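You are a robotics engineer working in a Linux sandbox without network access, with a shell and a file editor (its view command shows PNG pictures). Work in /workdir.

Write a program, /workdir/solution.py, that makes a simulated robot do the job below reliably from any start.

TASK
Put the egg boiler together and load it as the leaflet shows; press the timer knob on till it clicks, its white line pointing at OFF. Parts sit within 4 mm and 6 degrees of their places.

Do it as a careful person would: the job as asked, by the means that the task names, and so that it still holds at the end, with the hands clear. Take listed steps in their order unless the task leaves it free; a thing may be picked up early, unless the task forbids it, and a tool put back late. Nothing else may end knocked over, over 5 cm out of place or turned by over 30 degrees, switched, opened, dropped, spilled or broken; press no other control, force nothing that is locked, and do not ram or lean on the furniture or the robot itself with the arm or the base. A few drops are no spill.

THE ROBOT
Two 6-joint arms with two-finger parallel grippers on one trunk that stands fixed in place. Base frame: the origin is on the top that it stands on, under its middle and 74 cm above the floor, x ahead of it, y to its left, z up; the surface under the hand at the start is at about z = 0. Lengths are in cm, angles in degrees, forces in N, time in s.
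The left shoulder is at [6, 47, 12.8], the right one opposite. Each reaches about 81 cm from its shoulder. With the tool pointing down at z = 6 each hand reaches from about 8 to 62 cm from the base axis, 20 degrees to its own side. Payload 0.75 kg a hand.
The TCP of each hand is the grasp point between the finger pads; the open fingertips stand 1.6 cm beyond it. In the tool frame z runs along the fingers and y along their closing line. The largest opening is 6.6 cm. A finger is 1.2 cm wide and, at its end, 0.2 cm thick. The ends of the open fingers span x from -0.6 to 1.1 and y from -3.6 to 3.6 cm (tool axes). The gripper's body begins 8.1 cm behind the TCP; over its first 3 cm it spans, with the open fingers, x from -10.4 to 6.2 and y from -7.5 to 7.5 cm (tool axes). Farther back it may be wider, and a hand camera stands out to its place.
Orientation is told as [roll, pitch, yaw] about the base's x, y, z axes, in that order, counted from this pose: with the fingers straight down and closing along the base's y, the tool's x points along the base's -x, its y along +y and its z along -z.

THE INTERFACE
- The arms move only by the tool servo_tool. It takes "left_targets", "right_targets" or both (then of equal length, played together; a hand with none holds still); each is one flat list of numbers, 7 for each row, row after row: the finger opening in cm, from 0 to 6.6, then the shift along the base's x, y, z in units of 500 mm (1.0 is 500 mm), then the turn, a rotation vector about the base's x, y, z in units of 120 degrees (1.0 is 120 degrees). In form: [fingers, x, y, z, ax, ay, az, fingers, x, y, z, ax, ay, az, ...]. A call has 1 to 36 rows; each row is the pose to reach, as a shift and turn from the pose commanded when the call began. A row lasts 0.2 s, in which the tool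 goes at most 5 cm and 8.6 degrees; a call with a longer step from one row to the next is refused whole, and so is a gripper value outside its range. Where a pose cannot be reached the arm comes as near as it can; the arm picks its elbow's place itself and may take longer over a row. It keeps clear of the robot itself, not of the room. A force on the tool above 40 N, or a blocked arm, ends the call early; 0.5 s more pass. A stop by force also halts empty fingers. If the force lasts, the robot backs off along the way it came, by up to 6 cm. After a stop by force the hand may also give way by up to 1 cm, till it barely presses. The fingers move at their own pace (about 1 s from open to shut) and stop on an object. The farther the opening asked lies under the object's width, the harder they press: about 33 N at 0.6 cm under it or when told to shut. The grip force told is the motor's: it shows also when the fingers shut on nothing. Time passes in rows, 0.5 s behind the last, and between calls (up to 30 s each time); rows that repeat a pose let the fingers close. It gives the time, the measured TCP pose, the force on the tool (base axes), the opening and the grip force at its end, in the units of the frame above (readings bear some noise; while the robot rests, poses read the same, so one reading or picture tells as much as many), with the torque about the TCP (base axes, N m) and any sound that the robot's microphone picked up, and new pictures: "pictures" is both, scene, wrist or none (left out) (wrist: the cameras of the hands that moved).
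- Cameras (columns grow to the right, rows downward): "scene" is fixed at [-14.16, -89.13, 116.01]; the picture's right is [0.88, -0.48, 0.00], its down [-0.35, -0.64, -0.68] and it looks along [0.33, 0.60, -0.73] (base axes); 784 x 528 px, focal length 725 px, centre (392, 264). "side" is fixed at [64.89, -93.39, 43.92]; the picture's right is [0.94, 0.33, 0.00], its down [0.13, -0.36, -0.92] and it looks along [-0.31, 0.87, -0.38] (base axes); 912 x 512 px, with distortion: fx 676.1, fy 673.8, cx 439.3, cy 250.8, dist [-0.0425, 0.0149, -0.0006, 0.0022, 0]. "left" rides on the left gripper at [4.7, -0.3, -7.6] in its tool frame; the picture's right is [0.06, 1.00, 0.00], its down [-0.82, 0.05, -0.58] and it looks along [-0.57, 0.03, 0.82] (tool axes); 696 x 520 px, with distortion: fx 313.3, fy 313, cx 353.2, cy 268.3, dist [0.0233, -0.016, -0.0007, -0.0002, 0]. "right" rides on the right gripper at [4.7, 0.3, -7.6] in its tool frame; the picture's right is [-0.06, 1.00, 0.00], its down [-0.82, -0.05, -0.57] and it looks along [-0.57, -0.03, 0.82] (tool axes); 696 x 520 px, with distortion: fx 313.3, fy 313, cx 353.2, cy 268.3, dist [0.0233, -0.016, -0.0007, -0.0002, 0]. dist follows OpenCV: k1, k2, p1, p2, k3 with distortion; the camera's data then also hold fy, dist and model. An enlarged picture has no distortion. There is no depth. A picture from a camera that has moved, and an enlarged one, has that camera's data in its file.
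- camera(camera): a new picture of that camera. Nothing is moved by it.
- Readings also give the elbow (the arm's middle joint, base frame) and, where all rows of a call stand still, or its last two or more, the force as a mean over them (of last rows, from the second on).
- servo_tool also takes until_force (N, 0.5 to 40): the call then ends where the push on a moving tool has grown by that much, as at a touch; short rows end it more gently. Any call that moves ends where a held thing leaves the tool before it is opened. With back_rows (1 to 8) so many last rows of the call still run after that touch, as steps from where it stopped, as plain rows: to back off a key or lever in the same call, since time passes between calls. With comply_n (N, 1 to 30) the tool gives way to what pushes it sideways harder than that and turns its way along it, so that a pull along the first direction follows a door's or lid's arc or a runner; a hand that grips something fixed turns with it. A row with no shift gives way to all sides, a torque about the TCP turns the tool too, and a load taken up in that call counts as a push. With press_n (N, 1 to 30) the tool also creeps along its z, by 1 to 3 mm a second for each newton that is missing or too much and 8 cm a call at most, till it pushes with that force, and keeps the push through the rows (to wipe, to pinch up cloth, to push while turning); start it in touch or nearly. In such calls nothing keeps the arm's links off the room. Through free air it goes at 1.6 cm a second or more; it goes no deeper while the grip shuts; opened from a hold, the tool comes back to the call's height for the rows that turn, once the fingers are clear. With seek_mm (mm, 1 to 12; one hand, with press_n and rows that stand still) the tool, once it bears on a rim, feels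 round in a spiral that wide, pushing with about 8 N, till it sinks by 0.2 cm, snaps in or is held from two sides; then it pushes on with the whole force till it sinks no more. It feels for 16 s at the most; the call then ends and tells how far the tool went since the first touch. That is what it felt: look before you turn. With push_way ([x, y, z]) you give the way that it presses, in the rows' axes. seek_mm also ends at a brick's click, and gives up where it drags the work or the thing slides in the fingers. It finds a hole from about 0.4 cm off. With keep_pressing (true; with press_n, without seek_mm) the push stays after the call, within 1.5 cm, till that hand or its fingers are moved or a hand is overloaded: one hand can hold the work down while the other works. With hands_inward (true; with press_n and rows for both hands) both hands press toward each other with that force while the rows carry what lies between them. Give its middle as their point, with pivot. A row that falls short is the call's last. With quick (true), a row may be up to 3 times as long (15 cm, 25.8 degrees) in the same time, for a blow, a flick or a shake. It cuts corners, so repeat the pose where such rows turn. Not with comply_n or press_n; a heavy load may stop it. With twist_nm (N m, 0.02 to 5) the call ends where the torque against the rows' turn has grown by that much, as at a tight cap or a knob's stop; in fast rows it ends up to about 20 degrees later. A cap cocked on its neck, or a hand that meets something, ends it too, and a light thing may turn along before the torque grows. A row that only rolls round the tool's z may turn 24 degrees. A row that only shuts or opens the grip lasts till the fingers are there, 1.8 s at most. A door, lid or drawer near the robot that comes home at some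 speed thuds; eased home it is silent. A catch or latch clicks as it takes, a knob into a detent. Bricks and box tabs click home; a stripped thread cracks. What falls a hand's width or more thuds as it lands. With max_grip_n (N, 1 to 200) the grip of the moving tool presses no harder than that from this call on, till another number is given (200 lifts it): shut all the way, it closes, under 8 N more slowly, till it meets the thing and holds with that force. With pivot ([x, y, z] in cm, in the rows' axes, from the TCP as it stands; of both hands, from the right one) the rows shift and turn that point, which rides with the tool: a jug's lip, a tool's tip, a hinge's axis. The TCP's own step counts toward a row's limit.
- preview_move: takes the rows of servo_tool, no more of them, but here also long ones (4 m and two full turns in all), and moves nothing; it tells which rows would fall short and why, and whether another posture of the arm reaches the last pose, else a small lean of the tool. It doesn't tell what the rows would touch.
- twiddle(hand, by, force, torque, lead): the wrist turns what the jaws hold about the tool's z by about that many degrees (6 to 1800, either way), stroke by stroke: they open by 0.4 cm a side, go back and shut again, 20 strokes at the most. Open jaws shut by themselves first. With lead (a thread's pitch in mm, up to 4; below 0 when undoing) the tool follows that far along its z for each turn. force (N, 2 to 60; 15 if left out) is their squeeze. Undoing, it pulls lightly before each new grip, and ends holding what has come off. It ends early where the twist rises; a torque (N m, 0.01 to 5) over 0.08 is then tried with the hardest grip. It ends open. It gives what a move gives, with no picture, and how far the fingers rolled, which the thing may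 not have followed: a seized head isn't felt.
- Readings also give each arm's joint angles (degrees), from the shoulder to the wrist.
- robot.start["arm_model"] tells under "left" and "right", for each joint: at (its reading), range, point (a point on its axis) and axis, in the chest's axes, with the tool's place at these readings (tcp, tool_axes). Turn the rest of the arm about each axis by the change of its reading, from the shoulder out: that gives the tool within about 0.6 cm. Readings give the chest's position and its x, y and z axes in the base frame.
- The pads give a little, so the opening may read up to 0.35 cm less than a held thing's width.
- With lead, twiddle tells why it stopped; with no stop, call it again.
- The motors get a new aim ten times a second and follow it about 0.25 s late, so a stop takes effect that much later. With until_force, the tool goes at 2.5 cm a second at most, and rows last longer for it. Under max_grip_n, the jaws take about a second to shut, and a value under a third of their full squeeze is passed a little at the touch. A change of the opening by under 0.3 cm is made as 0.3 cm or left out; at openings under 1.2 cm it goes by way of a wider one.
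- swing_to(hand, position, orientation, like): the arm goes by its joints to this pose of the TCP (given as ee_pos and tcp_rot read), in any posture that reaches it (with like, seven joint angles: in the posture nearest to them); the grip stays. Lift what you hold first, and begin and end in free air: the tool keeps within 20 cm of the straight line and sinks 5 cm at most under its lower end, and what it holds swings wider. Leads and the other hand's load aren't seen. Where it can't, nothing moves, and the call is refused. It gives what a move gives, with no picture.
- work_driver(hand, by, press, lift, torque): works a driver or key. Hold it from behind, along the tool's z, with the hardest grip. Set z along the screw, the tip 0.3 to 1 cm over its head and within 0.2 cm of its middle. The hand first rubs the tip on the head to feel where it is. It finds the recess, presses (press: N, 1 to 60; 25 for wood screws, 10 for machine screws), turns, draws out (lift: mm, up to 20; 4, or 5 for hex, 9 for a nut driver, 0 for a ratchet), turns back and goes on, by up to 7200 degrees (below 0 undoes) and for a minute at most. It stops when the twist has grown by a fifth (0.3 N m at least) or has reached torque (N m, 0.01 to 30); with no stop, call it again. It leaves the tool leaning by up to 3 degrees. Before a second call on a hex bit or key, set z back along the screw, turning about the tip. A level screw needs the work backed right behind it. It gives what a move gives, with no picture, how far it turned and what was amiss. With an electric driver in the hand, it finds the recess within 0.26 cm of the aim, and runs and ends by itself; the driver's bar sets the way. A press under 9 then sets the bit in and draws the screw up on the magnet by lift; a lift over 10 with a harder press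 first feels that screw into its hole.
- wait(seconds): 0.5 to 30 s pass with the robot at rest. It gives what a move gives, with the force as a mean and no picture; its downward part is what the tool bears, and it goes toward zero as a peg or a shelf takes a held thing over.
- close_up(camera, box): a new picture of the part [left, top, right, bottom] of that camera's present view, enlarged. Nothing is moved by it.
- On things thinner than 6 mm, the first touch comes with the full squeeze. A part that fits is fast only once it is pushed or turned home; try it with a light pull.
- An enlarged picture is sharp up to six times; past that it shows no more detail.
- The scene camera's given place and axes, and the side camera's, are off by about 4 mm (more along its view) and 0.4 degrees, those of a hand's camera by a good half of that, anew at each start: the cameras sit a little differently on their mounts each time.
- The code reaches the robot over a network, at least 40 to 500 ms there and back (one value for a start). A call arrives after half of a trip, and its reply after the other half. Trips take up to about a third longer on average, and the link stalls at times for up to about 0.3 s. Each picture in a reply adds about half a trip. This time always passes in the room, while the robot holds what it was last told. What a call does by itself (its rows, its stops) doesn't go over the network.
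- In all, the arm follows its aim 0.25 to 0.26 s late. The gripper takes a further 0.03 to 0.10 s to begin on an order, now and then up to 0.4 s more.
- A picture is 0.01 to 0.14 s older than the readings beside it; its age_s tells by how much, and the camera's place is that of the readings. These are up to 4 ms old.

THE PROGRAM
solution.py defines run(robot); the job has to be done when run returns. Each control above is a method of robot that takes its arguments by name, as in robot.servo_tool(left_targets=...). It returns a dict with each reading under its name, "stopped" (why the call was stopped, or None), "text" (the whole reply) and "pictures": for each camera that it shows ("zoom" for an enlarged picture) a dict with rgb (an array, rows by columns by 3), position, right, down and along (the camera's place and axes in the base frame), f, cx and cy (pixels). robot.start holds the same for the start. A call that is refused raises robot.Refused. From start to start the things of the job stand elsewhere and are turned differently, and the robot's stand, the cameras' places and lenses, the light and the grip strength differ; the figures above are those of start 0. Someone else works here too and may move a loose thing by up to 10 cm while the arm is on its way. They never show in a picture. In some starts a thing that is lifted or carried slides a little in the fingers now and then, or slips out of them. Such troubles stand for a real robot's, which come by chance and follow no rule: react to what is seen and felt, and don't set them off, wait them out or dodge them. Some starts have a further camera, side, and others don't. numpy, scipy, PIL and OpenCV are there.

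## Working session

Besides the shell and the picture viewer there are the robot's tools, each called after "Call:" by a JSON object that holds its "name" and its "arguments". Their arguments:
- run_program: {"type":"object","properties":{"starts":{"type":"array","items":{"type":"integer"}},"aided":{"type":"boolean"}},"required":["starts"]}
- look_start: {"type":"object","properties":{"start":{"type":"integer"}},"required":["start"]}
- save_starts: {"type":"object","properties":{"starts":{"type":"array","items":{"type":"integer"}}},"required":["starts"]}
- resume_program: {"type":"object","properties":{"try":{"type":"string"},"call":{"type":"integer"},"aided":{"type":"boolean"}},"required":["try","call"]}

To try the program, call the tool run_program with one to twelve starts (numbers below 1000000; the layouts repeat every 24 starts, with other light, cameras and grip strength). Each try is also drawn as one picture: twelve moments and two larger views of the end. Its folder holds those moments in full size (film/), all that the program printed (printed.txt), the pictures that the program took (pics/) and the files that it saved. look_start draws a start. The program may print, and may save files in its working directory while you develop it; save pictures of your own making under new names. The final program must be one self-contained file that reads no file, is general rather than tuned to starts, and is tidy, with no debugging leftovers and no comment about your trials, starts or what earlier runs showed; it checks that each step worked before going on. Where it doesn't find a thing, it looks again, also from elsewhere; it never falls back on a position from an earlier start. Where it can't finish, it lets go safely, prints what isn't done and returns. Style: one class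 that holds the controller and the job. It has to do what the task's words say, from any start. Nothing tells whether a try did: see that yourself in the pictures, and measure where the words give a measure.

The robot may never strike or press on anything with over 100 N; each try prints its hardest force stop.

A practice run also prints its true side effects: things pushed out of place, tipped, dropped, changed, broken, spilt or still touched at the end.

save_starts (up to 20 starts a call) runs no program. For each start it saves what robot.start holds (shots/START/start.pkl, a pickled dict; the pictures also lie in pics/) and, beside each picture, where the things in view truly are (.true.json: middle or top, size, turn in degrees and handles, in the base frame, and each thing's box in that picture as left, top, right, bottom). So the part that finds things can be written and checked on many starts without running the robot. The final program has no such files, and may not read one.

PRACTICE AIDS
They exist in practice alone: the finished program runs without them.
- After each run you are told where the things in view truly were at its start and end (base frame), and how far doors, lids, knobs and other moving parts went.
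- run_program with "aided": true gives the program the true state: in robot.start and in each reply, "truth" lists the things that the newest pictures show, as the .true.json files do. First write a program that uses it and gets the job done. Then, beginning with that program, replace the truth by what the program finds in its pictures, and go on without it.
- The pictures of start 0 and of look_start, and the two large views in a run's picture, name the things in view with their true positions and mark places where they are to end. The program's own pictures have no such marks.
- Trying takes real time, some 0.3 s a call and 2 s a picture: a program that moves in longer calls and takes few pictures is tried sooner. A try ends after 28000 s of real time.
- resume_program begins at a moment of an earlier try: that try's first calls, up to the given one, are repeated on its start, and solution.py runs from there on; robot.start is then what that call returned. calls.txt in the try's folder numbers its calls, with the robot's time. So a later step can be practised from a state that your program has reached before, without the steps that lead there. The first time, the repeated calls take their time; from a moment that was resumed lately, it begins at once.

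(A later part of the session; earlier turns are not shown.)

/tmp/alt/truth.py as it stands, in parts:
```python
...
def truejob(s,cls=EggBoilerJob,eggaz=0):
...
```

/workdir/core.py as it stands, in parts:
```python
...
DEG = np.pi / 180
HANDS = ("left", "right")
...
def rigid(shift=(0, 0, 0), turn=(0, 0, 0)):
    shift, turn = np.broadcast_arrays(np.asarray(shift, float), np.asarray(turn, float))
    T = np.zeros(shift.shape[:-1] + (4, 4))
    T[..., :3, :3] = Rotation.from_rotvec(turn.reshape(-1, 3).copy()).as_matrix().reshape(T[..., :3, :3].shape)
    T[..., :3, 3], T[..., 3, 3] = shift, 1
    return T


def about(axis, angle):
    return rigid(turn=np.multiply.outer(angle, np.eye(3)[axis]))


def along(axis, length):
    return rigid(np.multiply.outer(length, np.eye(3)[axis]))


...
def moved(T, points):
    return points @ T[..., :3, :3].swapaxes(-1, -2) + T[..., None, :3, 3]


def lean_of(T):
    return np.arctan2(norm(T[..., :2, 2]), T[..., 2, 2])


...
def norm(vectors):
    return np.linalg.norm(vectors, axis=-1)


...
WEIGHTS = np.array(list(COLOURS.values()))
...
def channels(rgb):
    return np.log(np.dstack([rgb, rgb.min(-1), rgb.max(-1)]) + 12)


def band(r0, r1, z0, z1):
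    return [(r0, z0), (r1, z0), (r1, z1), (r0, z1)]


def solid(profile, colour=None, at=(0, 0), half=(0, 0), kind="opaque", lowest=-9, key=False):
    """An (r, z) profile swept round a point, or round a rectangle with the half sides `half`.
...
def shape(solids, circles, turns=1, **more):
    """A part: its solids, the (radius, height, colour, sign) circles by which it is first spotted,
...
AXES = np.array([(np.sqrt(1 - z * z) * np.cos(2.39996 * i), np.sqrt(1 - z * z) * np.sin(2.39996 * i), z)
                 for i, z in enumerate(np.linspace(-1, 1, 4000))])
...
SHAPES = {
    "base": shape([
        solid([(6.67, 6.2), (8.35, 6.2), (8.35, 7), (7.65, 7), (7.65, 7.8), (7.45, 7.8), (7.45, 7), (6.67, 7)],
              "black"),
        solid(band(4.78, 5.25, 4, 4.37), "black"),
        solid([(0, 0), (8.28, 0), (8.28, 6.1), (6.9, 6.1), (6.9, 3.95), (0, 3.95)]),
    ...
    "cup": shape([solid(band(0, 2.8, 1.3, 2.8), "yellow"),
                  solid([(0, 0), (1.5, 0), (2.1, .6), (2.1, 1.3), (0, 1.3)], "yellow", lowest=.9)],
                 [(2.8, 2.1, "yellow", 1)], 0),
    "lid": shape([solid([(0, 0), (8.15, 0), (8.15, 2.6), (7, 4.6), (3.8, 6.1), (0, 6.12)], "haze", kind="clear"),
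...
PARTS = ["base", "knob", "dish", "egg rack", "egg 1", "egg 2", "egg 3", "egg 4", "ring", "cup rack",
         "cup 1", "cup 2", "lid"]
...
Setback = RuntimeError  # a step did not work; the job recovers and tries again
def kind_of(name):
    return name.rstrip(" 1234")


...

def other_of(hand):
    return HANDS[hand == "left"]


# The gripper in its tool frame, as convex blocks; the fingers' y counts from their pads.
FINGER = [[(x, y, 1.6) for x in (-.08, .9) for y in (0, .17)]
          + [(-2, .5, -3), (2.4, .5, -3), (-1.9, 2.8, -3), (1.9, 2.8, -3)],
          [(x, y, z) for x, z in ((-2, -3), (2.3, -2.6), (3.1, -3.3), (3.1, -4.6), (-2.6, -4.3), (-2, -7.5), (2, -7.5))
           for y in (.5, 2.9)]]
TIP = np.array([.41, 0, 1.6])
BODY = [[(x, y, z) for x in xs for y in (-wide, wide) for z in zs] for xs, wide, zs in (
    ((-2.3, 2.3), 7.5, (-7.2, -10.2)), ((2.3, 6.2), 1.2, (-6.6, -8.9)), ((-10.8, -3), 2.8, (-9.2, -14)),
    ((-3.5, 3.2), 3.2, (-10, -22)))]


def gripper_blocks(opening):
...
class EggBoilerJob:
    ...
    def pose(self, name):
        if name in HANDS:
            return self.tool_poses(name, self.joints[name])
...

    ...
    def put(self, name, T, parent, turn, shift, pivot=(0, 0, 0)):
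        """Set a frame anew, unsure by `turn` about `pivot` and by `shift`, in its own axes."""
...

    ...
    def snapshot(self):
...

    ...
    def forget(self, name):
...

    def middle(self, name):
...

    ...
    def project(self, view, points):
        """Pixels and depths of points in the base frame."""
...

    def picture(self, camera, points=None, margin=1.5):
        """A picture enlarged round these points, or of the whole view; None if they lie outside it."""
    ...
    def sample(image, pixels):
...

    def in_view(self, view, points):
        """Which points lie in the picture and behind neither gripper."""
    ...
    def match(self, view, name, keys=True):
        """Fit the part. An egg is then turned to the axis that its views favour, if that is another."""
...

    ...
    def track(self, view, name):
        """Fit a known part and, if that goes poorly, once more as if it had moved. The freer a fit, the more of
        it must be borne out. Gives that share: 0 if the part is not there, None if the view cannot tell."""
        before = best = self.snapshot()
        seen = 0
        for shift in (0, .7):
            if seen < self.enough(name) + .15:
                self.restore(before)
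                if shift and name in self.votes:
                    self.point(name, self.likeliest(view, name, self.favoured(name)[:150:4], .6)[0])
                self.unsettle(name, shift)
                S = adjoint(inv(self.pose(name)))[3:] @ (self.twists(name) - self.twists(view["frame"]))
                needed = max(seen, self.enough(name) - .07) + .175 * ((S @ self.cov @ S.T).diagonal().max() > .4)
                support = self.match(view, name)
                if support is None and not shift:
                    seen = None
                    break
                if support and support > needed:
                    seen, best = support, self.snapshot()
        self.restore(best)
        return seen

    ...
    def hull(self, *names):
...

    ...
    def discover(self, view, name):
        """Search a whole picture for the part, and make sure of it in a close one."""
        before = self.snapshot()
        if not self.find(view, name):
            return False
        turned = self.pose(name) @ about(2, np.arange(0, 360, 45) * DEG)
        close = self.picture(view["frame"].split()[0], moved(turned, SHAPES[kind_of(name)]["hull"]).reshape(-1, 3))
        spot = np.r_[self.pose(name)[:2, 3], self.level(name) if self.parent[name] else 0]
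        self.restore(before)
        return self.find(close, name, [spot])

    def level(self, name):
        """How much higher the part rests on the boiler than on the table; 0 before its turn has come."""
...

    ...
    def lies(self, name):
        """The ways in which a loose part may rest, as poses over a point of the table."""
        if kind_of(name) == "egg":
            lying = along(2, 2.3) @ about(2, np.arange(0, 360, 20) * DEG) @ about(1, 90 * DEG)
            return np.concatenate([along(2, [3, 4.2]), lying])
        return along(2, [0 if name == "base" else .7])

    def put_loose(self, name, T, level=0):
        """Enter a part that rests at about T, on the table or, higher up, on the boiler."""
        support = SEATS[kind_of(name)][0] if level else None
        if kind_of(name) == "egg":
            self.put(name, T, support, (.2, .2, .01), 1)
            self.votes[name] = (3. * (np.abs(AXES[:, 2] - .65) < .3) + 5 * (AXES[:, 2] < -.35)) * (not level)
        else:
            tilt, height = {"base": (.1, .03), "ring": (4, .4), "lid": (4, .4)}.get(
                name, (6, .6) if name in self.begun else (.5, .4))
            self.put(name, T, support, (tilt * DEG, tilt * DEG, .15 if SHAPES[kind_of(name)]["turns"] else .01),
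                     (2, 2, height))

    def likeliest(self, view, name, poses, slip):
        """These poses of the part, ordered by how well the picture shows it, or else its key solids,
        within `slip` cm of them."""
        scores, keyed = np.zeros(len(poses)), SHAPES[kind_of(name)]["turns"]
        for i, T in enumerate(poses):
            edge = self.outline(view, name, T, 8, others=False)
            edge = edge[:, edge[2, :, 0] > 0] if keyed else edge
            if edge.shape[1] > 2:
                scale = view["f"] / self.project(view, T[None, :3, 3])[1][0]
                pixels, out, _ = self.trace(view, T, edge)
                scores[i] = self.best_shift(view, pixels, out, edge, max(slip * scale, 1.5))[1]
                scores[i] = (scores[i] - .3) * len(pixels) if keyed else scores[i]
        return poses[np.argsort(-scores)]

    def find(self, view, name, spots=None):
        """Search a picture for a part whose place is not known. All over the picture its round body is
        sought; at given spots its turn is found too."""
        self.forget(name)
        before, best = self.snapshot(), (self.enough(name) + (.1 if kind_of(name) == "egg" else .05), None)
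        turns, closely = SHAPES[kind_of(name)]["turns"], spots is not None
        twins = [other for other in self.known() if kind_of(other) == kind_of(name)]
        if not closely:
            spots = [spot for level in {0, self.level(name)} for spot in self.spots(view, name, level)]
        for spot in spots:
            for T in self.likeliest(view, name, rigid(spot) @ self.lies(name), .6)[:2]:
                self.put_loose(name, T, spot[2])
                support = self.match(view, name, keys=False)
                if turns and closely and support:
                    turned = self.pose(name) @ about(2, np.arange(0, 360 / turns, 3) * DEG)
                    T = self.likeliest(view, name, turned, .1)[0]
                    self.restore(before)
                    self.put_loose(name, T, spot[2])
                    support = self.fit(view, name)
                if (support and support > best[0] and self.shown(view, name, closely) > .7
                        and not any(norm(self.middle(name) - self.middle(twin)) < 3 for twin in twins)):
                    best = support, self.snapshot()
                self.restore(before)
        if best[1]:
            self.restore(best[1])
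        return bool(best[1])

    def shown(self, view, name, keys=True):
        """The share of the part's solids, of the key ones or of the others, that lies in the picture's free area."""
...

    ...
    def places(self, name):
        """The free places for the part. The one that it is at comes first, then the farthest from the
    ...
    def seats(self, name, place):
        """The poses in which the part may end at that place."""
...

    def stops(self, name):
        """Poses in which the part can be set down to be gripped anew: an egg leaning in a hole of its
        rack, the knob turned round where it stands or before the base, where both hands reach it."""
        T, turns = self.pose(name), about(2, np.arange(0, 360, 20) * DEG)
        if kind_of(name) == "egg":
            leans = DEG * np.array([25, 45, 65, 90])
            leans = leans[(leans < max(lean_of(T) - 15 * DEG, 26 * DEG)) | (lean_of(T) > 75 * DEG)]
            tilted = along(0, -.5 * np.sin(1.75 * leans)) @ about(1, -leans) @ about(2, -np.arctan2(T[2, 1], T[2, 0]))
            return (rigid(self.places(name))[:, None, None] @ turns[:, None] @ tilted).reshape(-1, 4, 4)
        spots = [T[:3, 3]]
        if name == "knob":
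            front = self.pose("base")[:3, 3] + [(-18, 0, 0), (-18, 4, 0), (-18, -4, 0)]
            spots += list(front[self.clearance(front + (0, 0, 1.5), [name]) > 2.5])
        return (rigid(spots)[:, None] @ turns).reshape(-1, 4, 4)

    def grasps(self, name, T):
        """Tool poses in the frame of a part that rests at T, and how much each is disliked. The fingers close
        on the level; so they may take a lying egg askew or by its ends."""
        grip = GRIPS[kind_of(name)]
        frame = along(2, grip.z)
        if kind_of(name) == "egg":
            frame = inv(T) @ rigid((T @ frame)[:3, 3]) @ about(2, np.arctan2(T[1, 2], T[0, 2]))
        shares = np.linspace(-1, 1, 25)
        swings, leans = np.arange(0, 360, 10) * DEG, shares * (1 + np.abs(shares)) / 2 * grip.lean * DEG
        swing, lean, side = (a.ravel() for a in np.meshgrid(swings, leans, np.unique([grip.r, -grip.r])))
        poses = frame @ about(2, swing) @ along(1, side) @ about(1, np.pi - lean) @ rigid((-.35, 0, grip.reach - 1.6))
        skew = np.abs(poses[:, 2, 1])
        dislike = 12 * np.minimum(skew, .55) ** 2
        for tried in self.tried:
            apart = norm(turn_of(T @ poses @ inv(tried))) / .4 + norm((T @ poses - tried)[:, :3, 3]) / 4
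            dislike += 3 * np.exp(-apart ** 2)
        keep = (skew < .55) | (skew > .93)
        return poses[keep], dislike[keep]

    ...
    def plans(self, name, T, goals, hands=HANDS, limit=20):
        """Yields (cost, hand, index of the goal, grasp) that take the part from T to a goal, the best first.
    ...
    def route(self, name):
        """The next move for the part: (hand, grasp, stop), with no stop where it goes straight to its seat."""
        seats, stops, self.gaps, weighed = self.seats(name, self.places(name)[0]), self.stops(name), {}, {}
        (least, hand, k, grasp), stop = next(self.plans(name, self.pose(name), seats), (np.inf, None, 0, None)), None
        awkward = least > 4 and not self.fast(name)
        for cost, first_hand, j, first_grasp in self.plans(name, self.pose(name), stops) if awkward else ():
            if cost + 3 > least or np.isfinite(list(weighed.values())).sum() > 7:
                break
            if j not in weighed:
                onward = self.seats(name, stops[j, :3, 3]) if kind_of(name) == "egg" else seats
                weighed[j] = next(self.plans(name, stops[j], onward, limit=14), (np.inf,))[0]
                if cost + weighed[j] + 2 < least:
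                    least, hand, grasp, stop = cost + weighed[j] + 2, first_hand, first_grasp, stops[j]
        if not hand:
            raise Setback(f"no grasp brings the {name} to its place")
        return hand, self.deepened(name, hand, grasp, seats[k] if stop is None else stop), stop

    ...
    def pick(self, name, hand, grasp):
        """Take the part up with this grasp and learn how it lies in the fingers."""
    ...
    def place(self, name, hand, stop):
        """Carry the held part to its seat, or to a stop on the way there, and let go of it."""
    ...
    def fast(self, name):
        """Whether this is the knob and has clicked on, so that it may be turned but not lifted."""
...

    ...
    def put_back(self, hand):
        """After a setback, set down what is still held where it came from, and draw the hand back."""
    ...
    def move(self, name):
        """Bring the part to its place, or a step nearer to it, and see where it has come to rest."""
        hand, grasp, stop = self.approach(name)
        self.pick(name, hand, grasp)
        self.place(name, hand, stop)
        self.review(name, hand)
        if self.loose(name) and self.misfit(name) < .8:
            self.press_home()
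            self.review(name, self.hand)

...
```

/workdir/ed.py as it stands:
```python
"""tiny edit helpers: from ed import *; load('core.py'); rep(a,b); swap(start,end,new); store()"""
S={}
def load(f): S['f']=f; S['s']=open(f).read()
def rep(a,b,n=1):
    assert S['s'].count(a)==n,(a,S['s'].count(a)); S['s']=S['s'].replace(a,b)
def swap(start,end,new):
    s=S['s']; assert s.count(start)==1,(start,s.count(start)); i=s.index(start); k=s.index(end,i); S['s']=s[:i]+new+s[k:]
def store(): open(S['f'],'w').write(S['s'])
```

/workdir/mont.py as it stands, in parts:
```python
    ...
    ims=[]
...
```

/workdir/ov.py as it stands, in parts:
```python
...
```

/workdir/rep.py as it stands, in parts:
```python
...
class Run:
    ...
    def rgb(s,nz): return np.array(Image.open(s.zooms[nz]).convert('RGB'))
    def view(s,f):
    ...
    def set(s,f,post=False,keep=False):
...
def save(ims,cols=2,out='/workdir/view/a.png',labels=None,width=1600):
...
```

```bash
cd /workdir; cat > /tmp/m.py <<'E'
import sys; sys.path.insert(0,'/workdir')
from rep import *
rs=np.arange(2.0,2.86,.02); ang=np.arange(0,360,6)*DEG; ims=[]
for d in sorted(glob.glob('runs/033_*'))+sorted(glob.glob('runs/030_*')):
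    R=Run(d); out=[]
    for f in R.fits:
        n=f['name']
        if kind_of(n)!='cup' or not f['res']: continue
        j=R.set(f,post=True)
        if n not in j.local: continue
        v=R.view(f); T=j.pose(n); scale=v['f']/norm(T[:3,3]-j.pose(v['frame'])[:3,3])
        if scale<18: continue
        P=np.stack([np.outer(np.cos(ang),rs),np.outer(np.sin(ang),rs),np.full((len(ang),len(rs)),2.8)],-1)
        W=moved(T,P.reshape(-1,3)); ok=j.in_view(v,W).reshape(P.shape[:2]).all(1)
        px=j.project(v,W)[0].reshape(P.shape[:2]+(2,)); F=channels(j.sample(v['image'],px))@WEIGHTS[3]
        drop=(F[:,:-4]-F[:,4:])[:,:33][ok]; k=drop.argmax(1)
        out.append((np.median(rs[k+2]),np.median(drop.max(1)),(drop.max(1)>.04).mean()))
        if len(out)==3: ims.append(R.rgb(v['nz']))
    o=np.array(out)
    if len(o): print(d[5:],len(o),'r',np.percentile(o[:,0],[10,50,90]).round(2),'drop',np.percentile(o[:,1],[0,50]).round(2),'share',np.percentile(o[:,2],[0,10,50]).round(2),flush=True)
save(ims[:20],5,width=1600)
E
timeout 550 python3 /tmp/m.py
```

```text
033_start120 43 r [2.39 2.48 2.5 ] drop [0.06 0.24] share [0.67 0.87 1.  ]
033_start121 24 r [2.44 2.48 2.51] drop [0.17 0.3 ] share [0.67 0.73 1.  ]
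033_start122 24 r [2.46 2.48 2.5 ] drop [0.11 0.28] share [0.83 0.92 1.  ]
033_start123 25 r [2.46 2.5  2.51] drop [0.09 0.29] share [0.8  0.92 1.  ]
033_start124 24 r [2.46 2.5  2.52] drop [0.1  0.29] share [0.78 0.89 1.  ]
033_start125 25 r [2.46 2.5  2.52] drop [0.11 0.37] share [0.77 0.97 1.  ]
033_start126 25 r [2.46 2.5  2.52] drop [0.22 0.4 ] share [0.82 1.   1.  ]
033_start127 37 r [2.46 2.5  2.5 ] drop [0.07 0.39] share [0.73 0.91 1.  ]
033_start128 25 r [2.45 2.48 2.51] drop [0.14 0.28] share [0.76 0.92 1.  ]
033_start129 26 r [2.42 2.48 2.52] drop [0.06 0.33] share [0.54 0.86 1.  ]
033_start130 26 r [2.44 2.49 2.51] drop [0.09 0.29] share [0.58 0.86 1.  ]
033_start131 26 r [2.45 2.48 2.51] drop [0.05 0.29] share [0.58 0.9  1.  ]
030_start100 25 r [2.46 2.5  2.52] drop [0.09 0.35] share [0.71 0.85 1.  ]
030_start101 25 r [2.46 2.5  2.52] drop [0.14 0.38] share [0.75 0.96 1.  ]
030_start102 49 r [2.46 2.5  2.51] drop [0.1  0.28] share [0.83 0.89 1.  ]
030_start103 25 r [2.47 2.5  2.52] drop [0.09 0.36] share [0.78 0.87 1.  ]
030_start104 25 r [2.45 2.49 2.51] drop [0.18 0.34] share [0.86 0.9  1.  ]
030_start105 25 r [2.41 2.48 2.5 ] drop [0.13 0.26] share [0.77 0.92 1.  ]
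030_start106 25 r [2.45 2.48 2.5 ] drop [0.15 0.28] share [0.79 0.93 1.  ]
030_start107 25 r [2.46 2.5  2.5 ] drop [0.12 0.31] share [0.8  0.94 1.  ]
030_start96 37 r [2.46 2.5  2.5 ] drop [0.1  0.29] share [0.77 0.94 1.  ]
030_start97 40 r [2.46 2.49 2.5 ] drop [0.13 0.31] share [0.8  0.91 1.  ]
030_start98 32 r [2.46 2.48 2.5 ] drop [0.11 0.31] share [0.57 0.9  1.  ]
030_start99 2 r [2.5 2.5 2.5] drop [0.39 0.4 ] share [1. 1. 1.]
```

View /workdir/view/a.png

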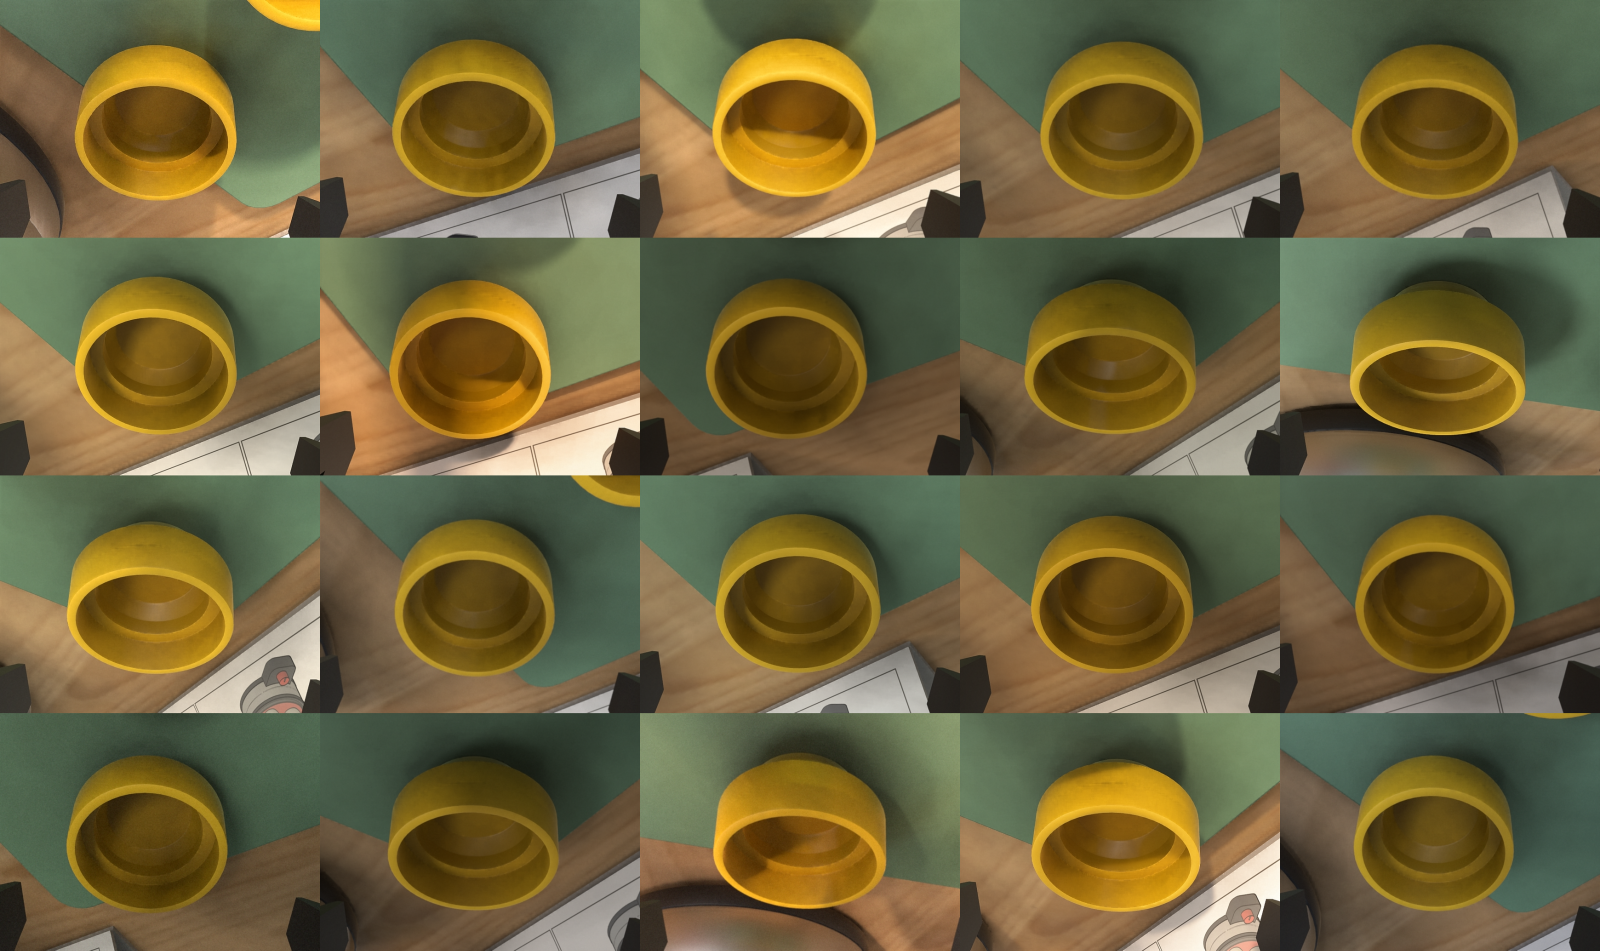

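```bash
cd /workdir
cat > /tmp/e.py <<'E'
import sys; sys.path.insert(0,'/workdir')
from ed import *
load('core.py')
rep('''                  solid([(0, 0), (1.5, 0), (2.1, .6), (2.1, 1.3), (0, 1.3)], "yellow", lowest=.9)],
''','''                  solid([(0, 0), (1.5, 0), (2.1, .6), (2.1, 1.3), (0, 1.3)], "yellow"),
                  solid(band(0, 2.5, 2.78, 2.8), "black", kind="mark", key=True)],
''')
rep('''def other_of(hand):
    return HANDS[hand == "left"]
''','''def other_of(hand):
    return HANDS[hand == "left"]


def tipped(name, T):
    """Whether a part that should stand lies on its side or on its head."""
    return kind_of(name) != "egg" and lean_of(T) > 45 * DEG


def resting(name, turns, point):
    """Poses of the part with these turns, its middle over the point and its lowest corner level with it."""
    model = SHAPES[kind_of(name)]
    poses = turns @ rigid(-model["middle"])
    return rigid(point) @ along(2, -moved(poses, model["hull"])[..., 2].min(-1)) @ poses
''')
rep('''                support = self.match(view, name)
                if support is None''','''                support = self.match(view, name, keys=not tipped(name, self.pose(name)))
                if support is None''')
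rep('''        turned = self.pose(name) @ about(2, np.arange(0, 360, 45) * DEG)
        close = self.picture(view["frame"].split()[0], moved(turned, SHAPES[kind_of(name)]["hull"]).reshape(-1, 3))
        spot = np.r_[self.pose(name)[:2, 3], self.level(name) if self.parent[name] else 0]
''','''        turned, model = self.pose(name) @ about(2, np.arange(0, 360, 45) * DEG), SHAPES[kind_of(name)]
        close = self.picture(view["frame"].split()[0], moved(turned, model["hull"]).reshape(-1, 3))
        spot = np.r_[moved(turned, model["middle"][None]).mean(0)[0, :2], self.level(name) if self.parent[name] else 0]
''')
swap('''        """The ways in which a loose part may rest''','''    def put_loose''','''        """The ways in which a loose part may rest, as poses over a point of the table. A small one that has
        been handled may have tipped over."""
        lying = about(2, np.arange(0, 360, 20) * DEG) @ about(1, 90 * DEG)
        if kind_of(name) == "egg":
            return np.concatenate([along(2, [3, 4.2]), along(2, 2.3) @ lying])
        if kind_of(name) in ("knob", "cup") and name in self.begun:
            return resting(name, np.concatenate([about(1, [0, np.pi]), lying]), (0, 0, .7))
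        return along(2, [0 if name == "base" else .7])

''')
rep('''        if kind_of(name) == "egg":
            self.put(name, T, support, (.2, .2, .01), 1)
            self.votes[name] = (3. * (np.abs(AXES[:, 2] - .65) < .3) + 5 * (AXES[:, 2] < -.35)) * (not level)
        else:
''','''        if kind_of(name) == "egg":
            self.votes[name] = (3. * (np.abs(AXES[:, 2] - .65) < .3) + 5 * (AXES[:, 2] < -.35)) * (not level)
        if kind_of(name) == "egg" or tipped(name, T):
            self.put(name, T, support, (.2, .2, .01), 1)
        else:
''')
rep('''    def likeliest(self, view, name, poses, slip):''','''    def likeliest(self, view, name, poses, slip, keyed=False):''')
rep('''        scores, keyed = np.zeros(len(poses)), SHAPES[kind_of(name)]["turns"]
''','''        scores = np.zeros(len(poses))
''')
rep('''                support = self.match(view, name, keys=False)
''','''                support = self.match(view, name, keys=closely and not turns)
''')
rep('''self.likeliest(view, name, turned, .1)[0]''','''self.likeliest(view, name, turned, .1, keyed=True)[0]''')
rep('''                if (support and support > best[0] and self.shown(view, name, closely) > .7
''','''                support = (support or 0) - .15 * tipped(name, T)
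                if (support > best[0] and self.shown(view, name, closely) > .7
''')
swap('''        """Poses in which the part can be set down to be gripped anew''','''        if kind_of(name) == "egg":
            leans''','''        """Poses in which the part can be set down to be gripped anew: an egg leaning in a hole of its rack,
        a tipped part turned up where it lies, the knob turned round where it stands or before the base,
        where both hands reach it."""
        T, turns = self.pose(name), about(2, np.arange(0, 360, 20) * DEG)
        unrolled = about(2, -np.arctan2(T[2, 1], T[2, 0]))
        if tipped(name, T):
            raised = about(1, np.minimum(DEG * np.array([75, 90]) - lean_of(T), 0)) @ unrolled
            over = np.r_[self.middle(name)[:2], self.hull(name)[:, 2].min() + .4]
            return resting(name, (turns[:, None] @ raised).reshape(-1, 4, 4), over)
''')
rep('''@ about(1, -leans) @ about(2, -np.arctan2(T[2, 1], T[2, 0]))''','''@ about(1, -leans) @ unrolled''')
rep('''        frame = along(2, grip.z)
        if kind_of(name) == "egg":
''','''        frame = along(2, grip.z - .35 * tipped(name, T))
        if kind_of(name) == "egg" or tipped(name, T):
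''')
rep('''        keep = (skew < .55) | (skew > .93)
''','''        keep = (skew < .55) | (skew > .93) if kind_of(name) == "egg" else skew < .1
''')
swap('''        (least, hand, k, grasp), stop = next''','''            if cost + 3 > least''','''        T, stop = self.pose(name), None
        if tipped(name, T):
            _, hand, k, grasp = next(self.plans(name, T, stops), (np.inf, None, 0, None))
            if not hand:
                raise Setback(f"no grasp stands the {name} up")
            return hand, grasp, stops[k]
        least, hand, k, grasp = next(self.plans(name, T, seats), (np.inf, None, 0, None))
        for cost, first_hand, j, first_grasp in self.plans(name, T, stops) if least > 4 and not self.fast(name) else ():
''')
rep('''        self.pick(name, hand, grasp)
        self.place(name, hand, stop)
''','''        lay = self.pose(name)
        self.pick(name, hand, grasp)
        if tipped(name, lay):
            self.source = stop @ grasp, self.source[1]
            self.put_back(hand)
            return
        self.place(name, hand, stop)
''')
store()
E
python3 /tmp/e.py && awk 'length>120' core.py; diff sol_034.py core.py | grep -c '^>'; timeout 560 python3 replay.py track cup 33:120 33:121 33:129 33:130 33:131 30:98 30:102
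```

```text
57
033_start120 87>89 93>91 90>92 82>71 78>67 87>67 91>69 68>70 76>64 89>87 88>83 81>76 88>80 82>62 85>80 81>57 84>84 88>68 92>87 88>74 92>89 92>89 86>83 76>79 85>59 71>76 61>65 82>77 76>67 73>77 91>62 84>82 71>74 82>81 92>90 92>88 83>82 85>76 90>89 89>89 80>80 78>79 72>62 74>75 79>62 91>87 92>91 92>88 88>82 85>71
033_start121 73>84 87>91 89>89 82>81 79>74 80>77 82>75 81>68 72>68 78>71 90>87 90>85 87>79 91>86 85>62 86>83 87>60 87>84 79>67 93>90 90>75 92>91 92>90 90>85 75>69 85>59 67>42 81>74 87>82 93>90 65>78 90>76
033_start129 80>88 87>82 81>78 91>92 85>87 84>87 89>91 93>91 85>79 92>87 89>84 74>77 90>80 76>68 81>72 77>68 76>66 89>65 85>56 86>69 82>70 89>68 90>89 90>81 89>90 88>87 85>80 82>81 84>65 79>82 84>62 85>85 67>56 92>90 87>87 89>84 83>85
033_start130 78>89 75>85 92>93 91>91 82>81 87>82 77>79 77>76 84>71 83>77 70>77 89>79 87>71 75>65 68>66 87>64 66>46 89>63 79>70 91>71 91>90 88>82 92>91 92>90 92>88 82>84 81>61 82>84 80>56 87>87 70>59 92>91 93>90 90>85 86>81
033_start131 63>79 68>64 86>86 64>83 83>81 74>67 77>77 74>77 73>70 78>65 89>86 88>83 86>77 78>81 91>62 82>81 83>61 82>83 89>78 90>89 88>81 91>90 91>89 91>85 80>83 80>63 81>84 78>60 88>87 70>66 89>89 91>90 84>82 85>82
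030_start98 89>89 79>79 92>92 91>89 93>90 91>87 88>82 84>80 !0>78 86>73 84>81 90>84 88>77 80>67 82>76 86>67 78>74 84>68 82>84 92>79 93>89 91>84 92>91 92>90 90>88 91>82 92>91 92>91 92>89 82>84 78>66 93>90 87>63 91>89 90>78 92>90 92>90 75>84 91>84
030_start102 76>77 88>88 89>90 92>87 81>82 82>80 67>75 87>81 74>75 89>89 90>87 84>78 86>84 86>68 83>82 85>69 83>83 92>82 91>89 90>83 92>91 92>90 91>86 76>80 89>68 88>86 75>66 89>88 91>88 91>90 90>84 90>86 91>89 90>87 79>82 78>81 81>66 88>87 83>64 89>89 92>89 91>89 89>79 86>83 88>87 88>87 79>83 79>81 88>68 77>80 89>63 89>88 91>90 90>89 89>75 75>84
```

```bash
cd /workdir; cat > /tmp/e.py <<'E'
import sys; sys.path.insert(0,'/workdir')
from ed import *
load('core.py')
rep('''                support = self.match(view, name, keys=not tipped(name, self.pose(name)))
''','''                support = self.match(view, name, keys)
''')
rep('''        before = best = self.snapshot()
        seen = 0
''','''        before = best = self.snapshot()
        seen, keys = 0, SHAPES[kind_of(name)]["turns"] > 0 and not tipped(name, self.pose(name))
''')
store()
E
python3 /tmp/e.py; (timeout 560 python3 replay.py track cup 33:120 33:121 33:129 33:130 33:131 30:98 > /tmp/a.txt &  timeout 560 python3 replay.py find cup 33 30 > /tmp/b.txt; wait); cat /tmp/a.txt; sed 's/![0-9]*>![0-9]*@[0-9]* *//g' /tmp/b.txt
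```

```text
033_start120 87>87 93>93 90>90 82>84 78>65 87>80 91>91 68>67 76>76 89>89 88>88 81>81 88>88 82>69 85>85 81>61 84>84 88>88 92>92 88>88 92>92 92>92 86>86 76>76 85>66 71>71 61>69 82>82 76>75 73>73 91>68 84>84 71>71 82>82 92>92 92>92 83>83 85>85 90>90 89>89 80>80 78>78 72>65 74>74 79>68 91>91 92>92 92>92 88>88 85>85
033_start121 73>73 87>87 89>89 82>86 79>81 80>75 82>77 81>80 72>70 78>70 90>90 90>90 87>87 91>91 85>66 86>86 87>61 87>87 79>68 93>93 90>90 92>92 92>92 90>90 75>75 85>69 67>67 81>81 87>87 93>93 65>65 90>90
033_start129 80>80 87>86 81>82 91>91 85>85 84>84 89>89 93>93 85>83 92>92 89>89 74>71 90>90 76>71 81>67 77>50 76>57 89>66 85>71 86>67 82>82 89>90 90>90 90>90 89>89 88>88 85>85 82>82 84>68 79>79 84>68 85>85 67>60 92>92 87>87 89>89 83>83
033_start130 78>78 75>75 92>92 91>91 82>84 87>87 77>80 77>76 84>88 83>75 70>73 89>81 87>79 75>67 68>61 87>65 66>65 89>59 79>74 91>91 91>91 88>88 92>92 92>92 92>92 82>82 81>64 82>82 80>66 87>87 70>70 92>92 93>93 90>90 86>86
033_start131 63>63 68>71 86>86 64>64 83>85 74>70 77>72 74>74 73>70 78>79 89>89 88>88 86>86 78>78 91>62 82>82 83>60 82>82 89>89 90>90 88>88 91>91 91>91 91>91 80>80 80>67 81>81 78>65 88>88 70>70 89>89 91>91 84>84 85>85
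030_start98 89>89 79>80 92>92 91>91 93>93 91>90 88>84 84>83 !0>79 86>69 84>80 90>90 88>87 80>72 82>72 86>57 78>71 84>64 82>82 92>92 93>93 91>91 92>92 92>92 90>90 91>91 92>92 92>92 92>92 82>82 78>65 93>93 87>66 91>91 90>90 92>92 92>92 75>75 91>91
033_start120 93>93 90c>87 75>75 85c>86
033_start121 93>93 92c>90 93>93 91c>88
033_start122 92>92 90c>88 79>79 91c>87
033_start123 93>93 91c>90 73>73 91c>89
033_start124 91>91 91c>87 92>92 91c>89
033_start125 93>93 92c>90 81>81 91c>89
033_start126 80>80 69c>85 92>92 66c>88
033_start127 93>93 92c>87 88>87 89c>81
033_start128 92>92 92c>90 79>79 91c>88
033_start129 88>88 91c>91 76>76 90c>89
033_start130 93>93 92c>90 76>76 92c>89
033_start131 92>92 91c>88 84>84 89c>88
030_start100 93>93 91c>90 78>78 90c>88
030_start101 93>93 91c>90 79>79 90c>88
030_start102 92>92 91c>85 89>89 89c>89
030_start103 79>76 90c>82 93>93 92c>88
030_start104 91>91 92c>90 89>76 90c>87
030_start105 91>91 91c>90 72>72 90c>86
030_start106 93>93 91c>89 80>80 92c>89
030_start107 92>92 92c>89 90>90 89c>89
030_start96 92>92 91c>89 84>84 83c>86
030_start97 93>93 92c>89 92>92 91c>88
030_start98 92>92 92c>90 84>84 92c>88 90>80 92c>78 93>93 92c>92
030_start99 93>93 92c>91 76>76 91c>89
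```

```bash
cd /workdir; cat > /tmp/e.py <<'E'
import sys; sys.path.insert(0,'/workdir')
from ed import *
load('core.py')
rep('''(2.1, 1.3), (0, 1.3)], "yellow"),
''','''(2.1, 1.3), (0, 1.3)], "yellow", key=True),
''')
store()
E
python3 /tmp/e.py; (timeout 560 python3 replay.py track cup 33:120 33:121 33:129 33:130 > /tmp/a.txt &  timeout 560 python3 replay.py find cup 33 30:98 > /tmp/b.txt; wait); cat /tmp/a.txt; sed 's/![0-9]*>![0-9]*@[0-9]* *//g' /tmp/b.txt; cat truth.py; cat t2.py
```

```text
033_start120 87>87 93>93 90>90 82>82 78>78 87>87 91>91 68>68 76>76 89>89 88>88 81>81 88>88 82>82 85>85 81>81 84>84 88>88 92>92 88>88 92>92 92>92 86>86 76>76 85>85 71>71 61>62 82>82 76>76 73>73 91>!0@180 84>84 71>71 82>82 92>92 92>92 83>83 85>85 90>90 89>89 80>80 78>78 72>72 74>74 79>79 91>91 92>92 92>92 88>88 85>85
033_start121 73>73 87>87 89>89 82>82 79>79 80>80 82>82 81>81 72>72 78>78 90>90 90>90 87>87 91>91 85>85 86>86 87>87 87>87 79>82 93>93 90>90 92>92 92>92 90>90 75>75 85>85 67>67 81>81 87>87 93>93 65>65 90>90
033_start129 80>80 87>87 81>81 91>91 85>85 84>84 89>89 93>93 85>85 92>92 89>89 74>74 90>90 76>76 81>81 77>77 76>76 89>89 85>86 86>86 82>82 89>90 90>90 90>90 89>89 88>88 85>85 82>82 84>84 79>79 84>84 85>85 67>60 92>92 87>87 89>89 83>83
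033_start130 78>78 75>75 92>92 91>91 82>82 87>87 77>77 77>77 84>84 83>83 70>71 89>89 87>87 75>75 68>68 87>87 66>66 89>89 79>77 91>91 91>91 88>88 92>92 92>92 92>92 82>82 81>81 82>82 80>80 87>87 70>70 92>92 93>93 90>90 86>86
033_start120 93>93 90c>87 75>75 85c>86
033_start121 93>93 92c>90 93>93 91c>88
033_start122 92>92 90c>88 79>79 91c>87
033_start123 93>93 91c>90 73>73 91c>89
033_start124 91>91 91c>87 92>92 91c>89
033_start125 93>93 92c>90 81>81 91c>89
033_start126 80>80 69c>85 92>92 66c>!88@7
033_start127 93>93 92c>87 88>88 89c>81
033_start128 92>92 92c>90 79>79 91c>88
033_start129 88>88 91c>91 76>76 90c>89
033_start130 93>93 92c>90 76>76 92c>89
033_start131 92>92 91c>88 84>84 89c>88
030_start98 92>92 92c>90 84>84 92c>88 90>90 92c>78 93>93 92c>92
import glob,json,pickle
from core import *
import dev
def things(s):
    T={}
    for f in glob.glob(f'/workdir/shots/{s}/pics/*.true.json'):
        d=json.load(open(f)); d=d if isinstance(d,list) else d.get('things',d)
        for t in d: T[(t['name'],tuple(t['centre']))]=t
    return list(T.values())
def truejob(s,cls=EggBoilerJob,eggaz=0):
    class R: start=pickle.load(open(f'/workdir/shots/{s}/start.pkl','rb')); calls=[]; nz=0; truth=None
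    j=cls(R); cnt={}
    for t in things(s):
        k=dev.NAMES.get(t['name'])
        if not k: continue
        cnt[k]=cnt.get(k,0)+1; n=k+' %d'%cnt[k] if k in('egg','cup') else k
        T=rigid(t['centre'])@about(2,(t['yaw']-90)*DEG)
        if k=='egg': T=T@about(2,eggaz)@about(1,t['tilt']*DEG)
        else: T=T@along(2,-t['size'][2]/2)
        if k=='base': T=T@along(0,-2.5)
        j.put(n,T,None,.01,.1)
    return j
from truth import *
import time,sys
f=lambda T:round(np.degrees(np.arccos(min(1,-T[2,2]))))
only='-e' in sys.argv; args=[a for a in sys.argv[1:] if a!='-e']
for az in map(float,args[0].split(',')):
  for s in map(int,args[1:]):
    j=truejob(s,eggaz=az*DEG); out=[]
    eggs=sorted([n for n in j.known() if kind_of(n)=='egg'],key=lambda n:j.pose(n)[2,2])
    for n in PARTS[1:4]+eggs+PARTS[8:]:
        if n not in j.local:
            out.append(n+' unseen'); j.put(n,rigid((30,20,1)),None,.01,.1); j.put(n,j.seats(n,j.places(n)[0])[0],None,.01,.1); j.done.add(n); continue
        o=n; show=not only or lean_of(j.pose(n))>.5
        for k in range(4*show):
            t=time.time()
            try: h,G,goal=j.route(n)
            except RuntimeError: o+=' NONE'; break
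            t=time.time()-t; goals=j.seats(n,j.places(n)[0]) if goal is None else goal[None]; p=next(j.plans(n,j.pose(n),goals))
            o+=' %s %.1f %d>%d'%(h[0],p[0],f(j.pose(n)@p[3]),f(goals[p[2]]@p[3]))+' +%.1f'%(inv(p[3])@G)[2,3]+(' sk%.1f'%abs(G[2,1]) if abs(G[2,1])>.1 else '')+(' (%.0fs)'%t if t>3 else '')
            if goal is None: break
            j.put(n,goal,None,.01,.1); o+=' STOP%d'%np.degrees(lean_of(goal))
        if show: out.append(o)
        j.put(n,j.seats(n,j.places(n)[0])[0],None,.01,.1); j.done.add(n)
    print(int(az),s,' | '.join(out),flush=True)
```

```bash
cd /workdir; python3 replay.py track cup 33:120:180:180 -v; python3 ov.py 2 33:120:180 33:126:7
```

```text
180 right 91>!0@180 [0.0, 0.0] err [0.16 0.14 0.  ] tilt 1.2/2 cup 1 in base [ 0.02 -3.92 14.02] turn [-1.1  -0.63]
033_start120 91>!0@180
```

View /workdir/view/a.png

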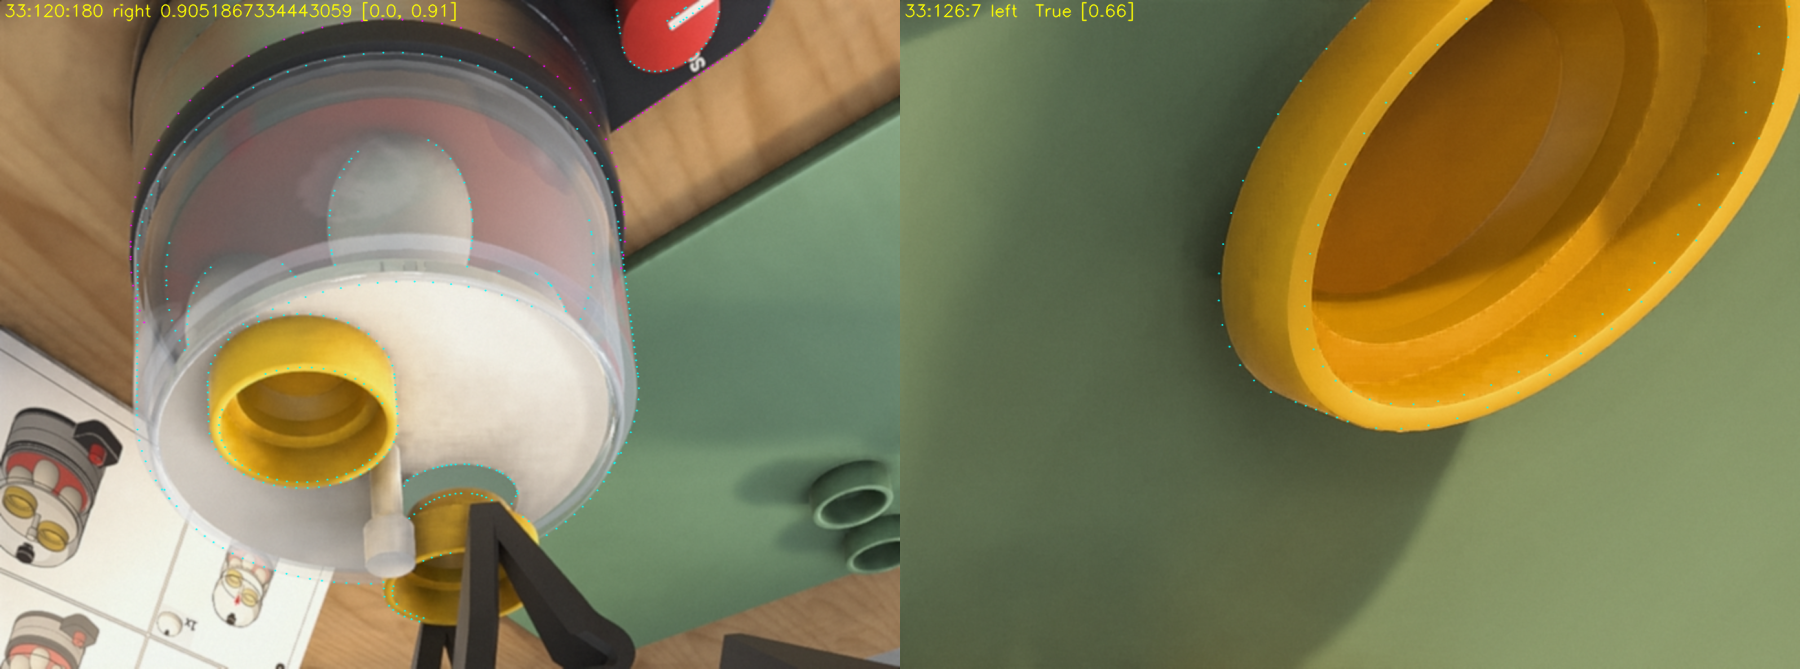

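```bash
cd /workdir; cat > t8.py <<'E'
# offline: plans that stand a tipped cup / knob up
from truth import *
import time,sys
f=lambda T:round(np.degrees(np.arccos(min(1,-T[2,2]))))
rng=np.random.default_rng(1)
for name,spots in (('cup 1',[(42,14),(54,8),(48,25),(30,15),(25,0),(50,-15),(35,35)]),('knob',[(19,-6),(49,9),(40,-21),(26,-12),(28,12)])):
    j=truejob(0)
    if name!='knob':
        for n in PARTS[1:10]: j.put(n,j.seats(n,j.places(n)[0])[0],None,.01,.1); j.done.add(n)
        j.forget('cup 2')
    j.begun.add(name); L=j.lies(name)
    for p in spots:
        out=[]
        for k in (1,2,6,11,15):
            j.put(name,rigid((*p,-.7*(abs(p[1])<10)))@L[k],None,.01,.1); t=time.time(); j.gaps={}
            st=j.stops(name); pl=next(j.plans(name,j.pose(name),st),None)
            out.append('%s %.1f %d>%d to %d (%.0fs)'%(pl[1][0],pl[0],f(j.pose(name)@pl[3]),f(st[pl[2]]@pl[3]),np.degrees(lean_of(st[pl[2]])),time.time()-t) if pl else 'NONE (%.0fs)'%(time.time()-t))
        print(name,p,' | '.join(out),flush=True)
E
timeout 570 python3 t8.py
```

```text
cup 1 (42, 14) l 2.7 34>43 to 105 (1s) | l 5.9 30>45 to 14 (0s) | l 0.8 34>41 to 14 (0s) | NONE (0s) | NONE (1s)
cup 1 (54, 8) NONE (1s) | NONE (0s) | NONE (0s) | NONE (0s) | NONE (0s)
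cup 1 (48, 25) l 2.6 30>45 to 105 (2s) | l 7.7 17>58 to 14 (1s) | l 0.8 40>35 to 14 (0s) | l 0.7 34>41 to 14 (0s) | l 0.9 34>41 to 14 (0s)
cup 1 (30, 15) l 1.5 30>46 to 105 (1s) | l 10.0 17>58 to 14 (1s) | l 0.8 34>41 to 14 (0s) | l 0.8 34>41 to 14 (0s) | l 8.2 21>54 to 14 (1s)
cup 1 (25, 0) NONE (6s) | NONE (1s) | NONE (0s) | NONE (2s) | NONE (0s)
cup 1 (50, -15) NONE (16s) | NONE (1s) | NONE (1s) | r 4.1 21>54 to 14 (1s) | r 1.1 40>35 to 14 (0s)
cup 1 (35, 35) l 0.8 34>41 to 105 (0s) | l 0.8 40>35 to 14 (0s) | l 0.8 34>41 to 14 (0s) | l 0.9 34>41 to 14 (0s) | l 0.8 40>35 to 14 (0s)
knob (19, -6) r 3.6 40>35 to 105 (8s) | r 1.5 40>35 to 14 (1s) | l 1.4 34>41 to 14 (1s) | NONE (2s) | NONE (2s)
knob (49, 9) NONE (1s) | NONE (0s) | NONE (0s) | NONE (0s) | NONE (0s)
knob (40, -21) r 0.9 34>41 to 105 (0s) | r 0.9 34>41 to 14 (0s) | r 1.2 40>35 to 14 (0s) | r 0.8 40>35 to 14 (0s) | r 0.8 40>35 to 14 (0s)
knob (26, -12) r 8.1 40>36 to 105 (6s) | r 4.7 40>35 to 14 (2s) | l 5.0 34>41 to 14 (2s) | r 4.0 40>35 to 14 (2s) | r 5.5 25>50 to 14 (2s)
knob (28, 12) NONE (6s) | l 4.9 30>45 to 14 (2s) | l 3.9 34>41 to 14 (2s) | l 4.7 40>35 to 14 (2s) | r 3.6 34>41 to 14 (2s)
```

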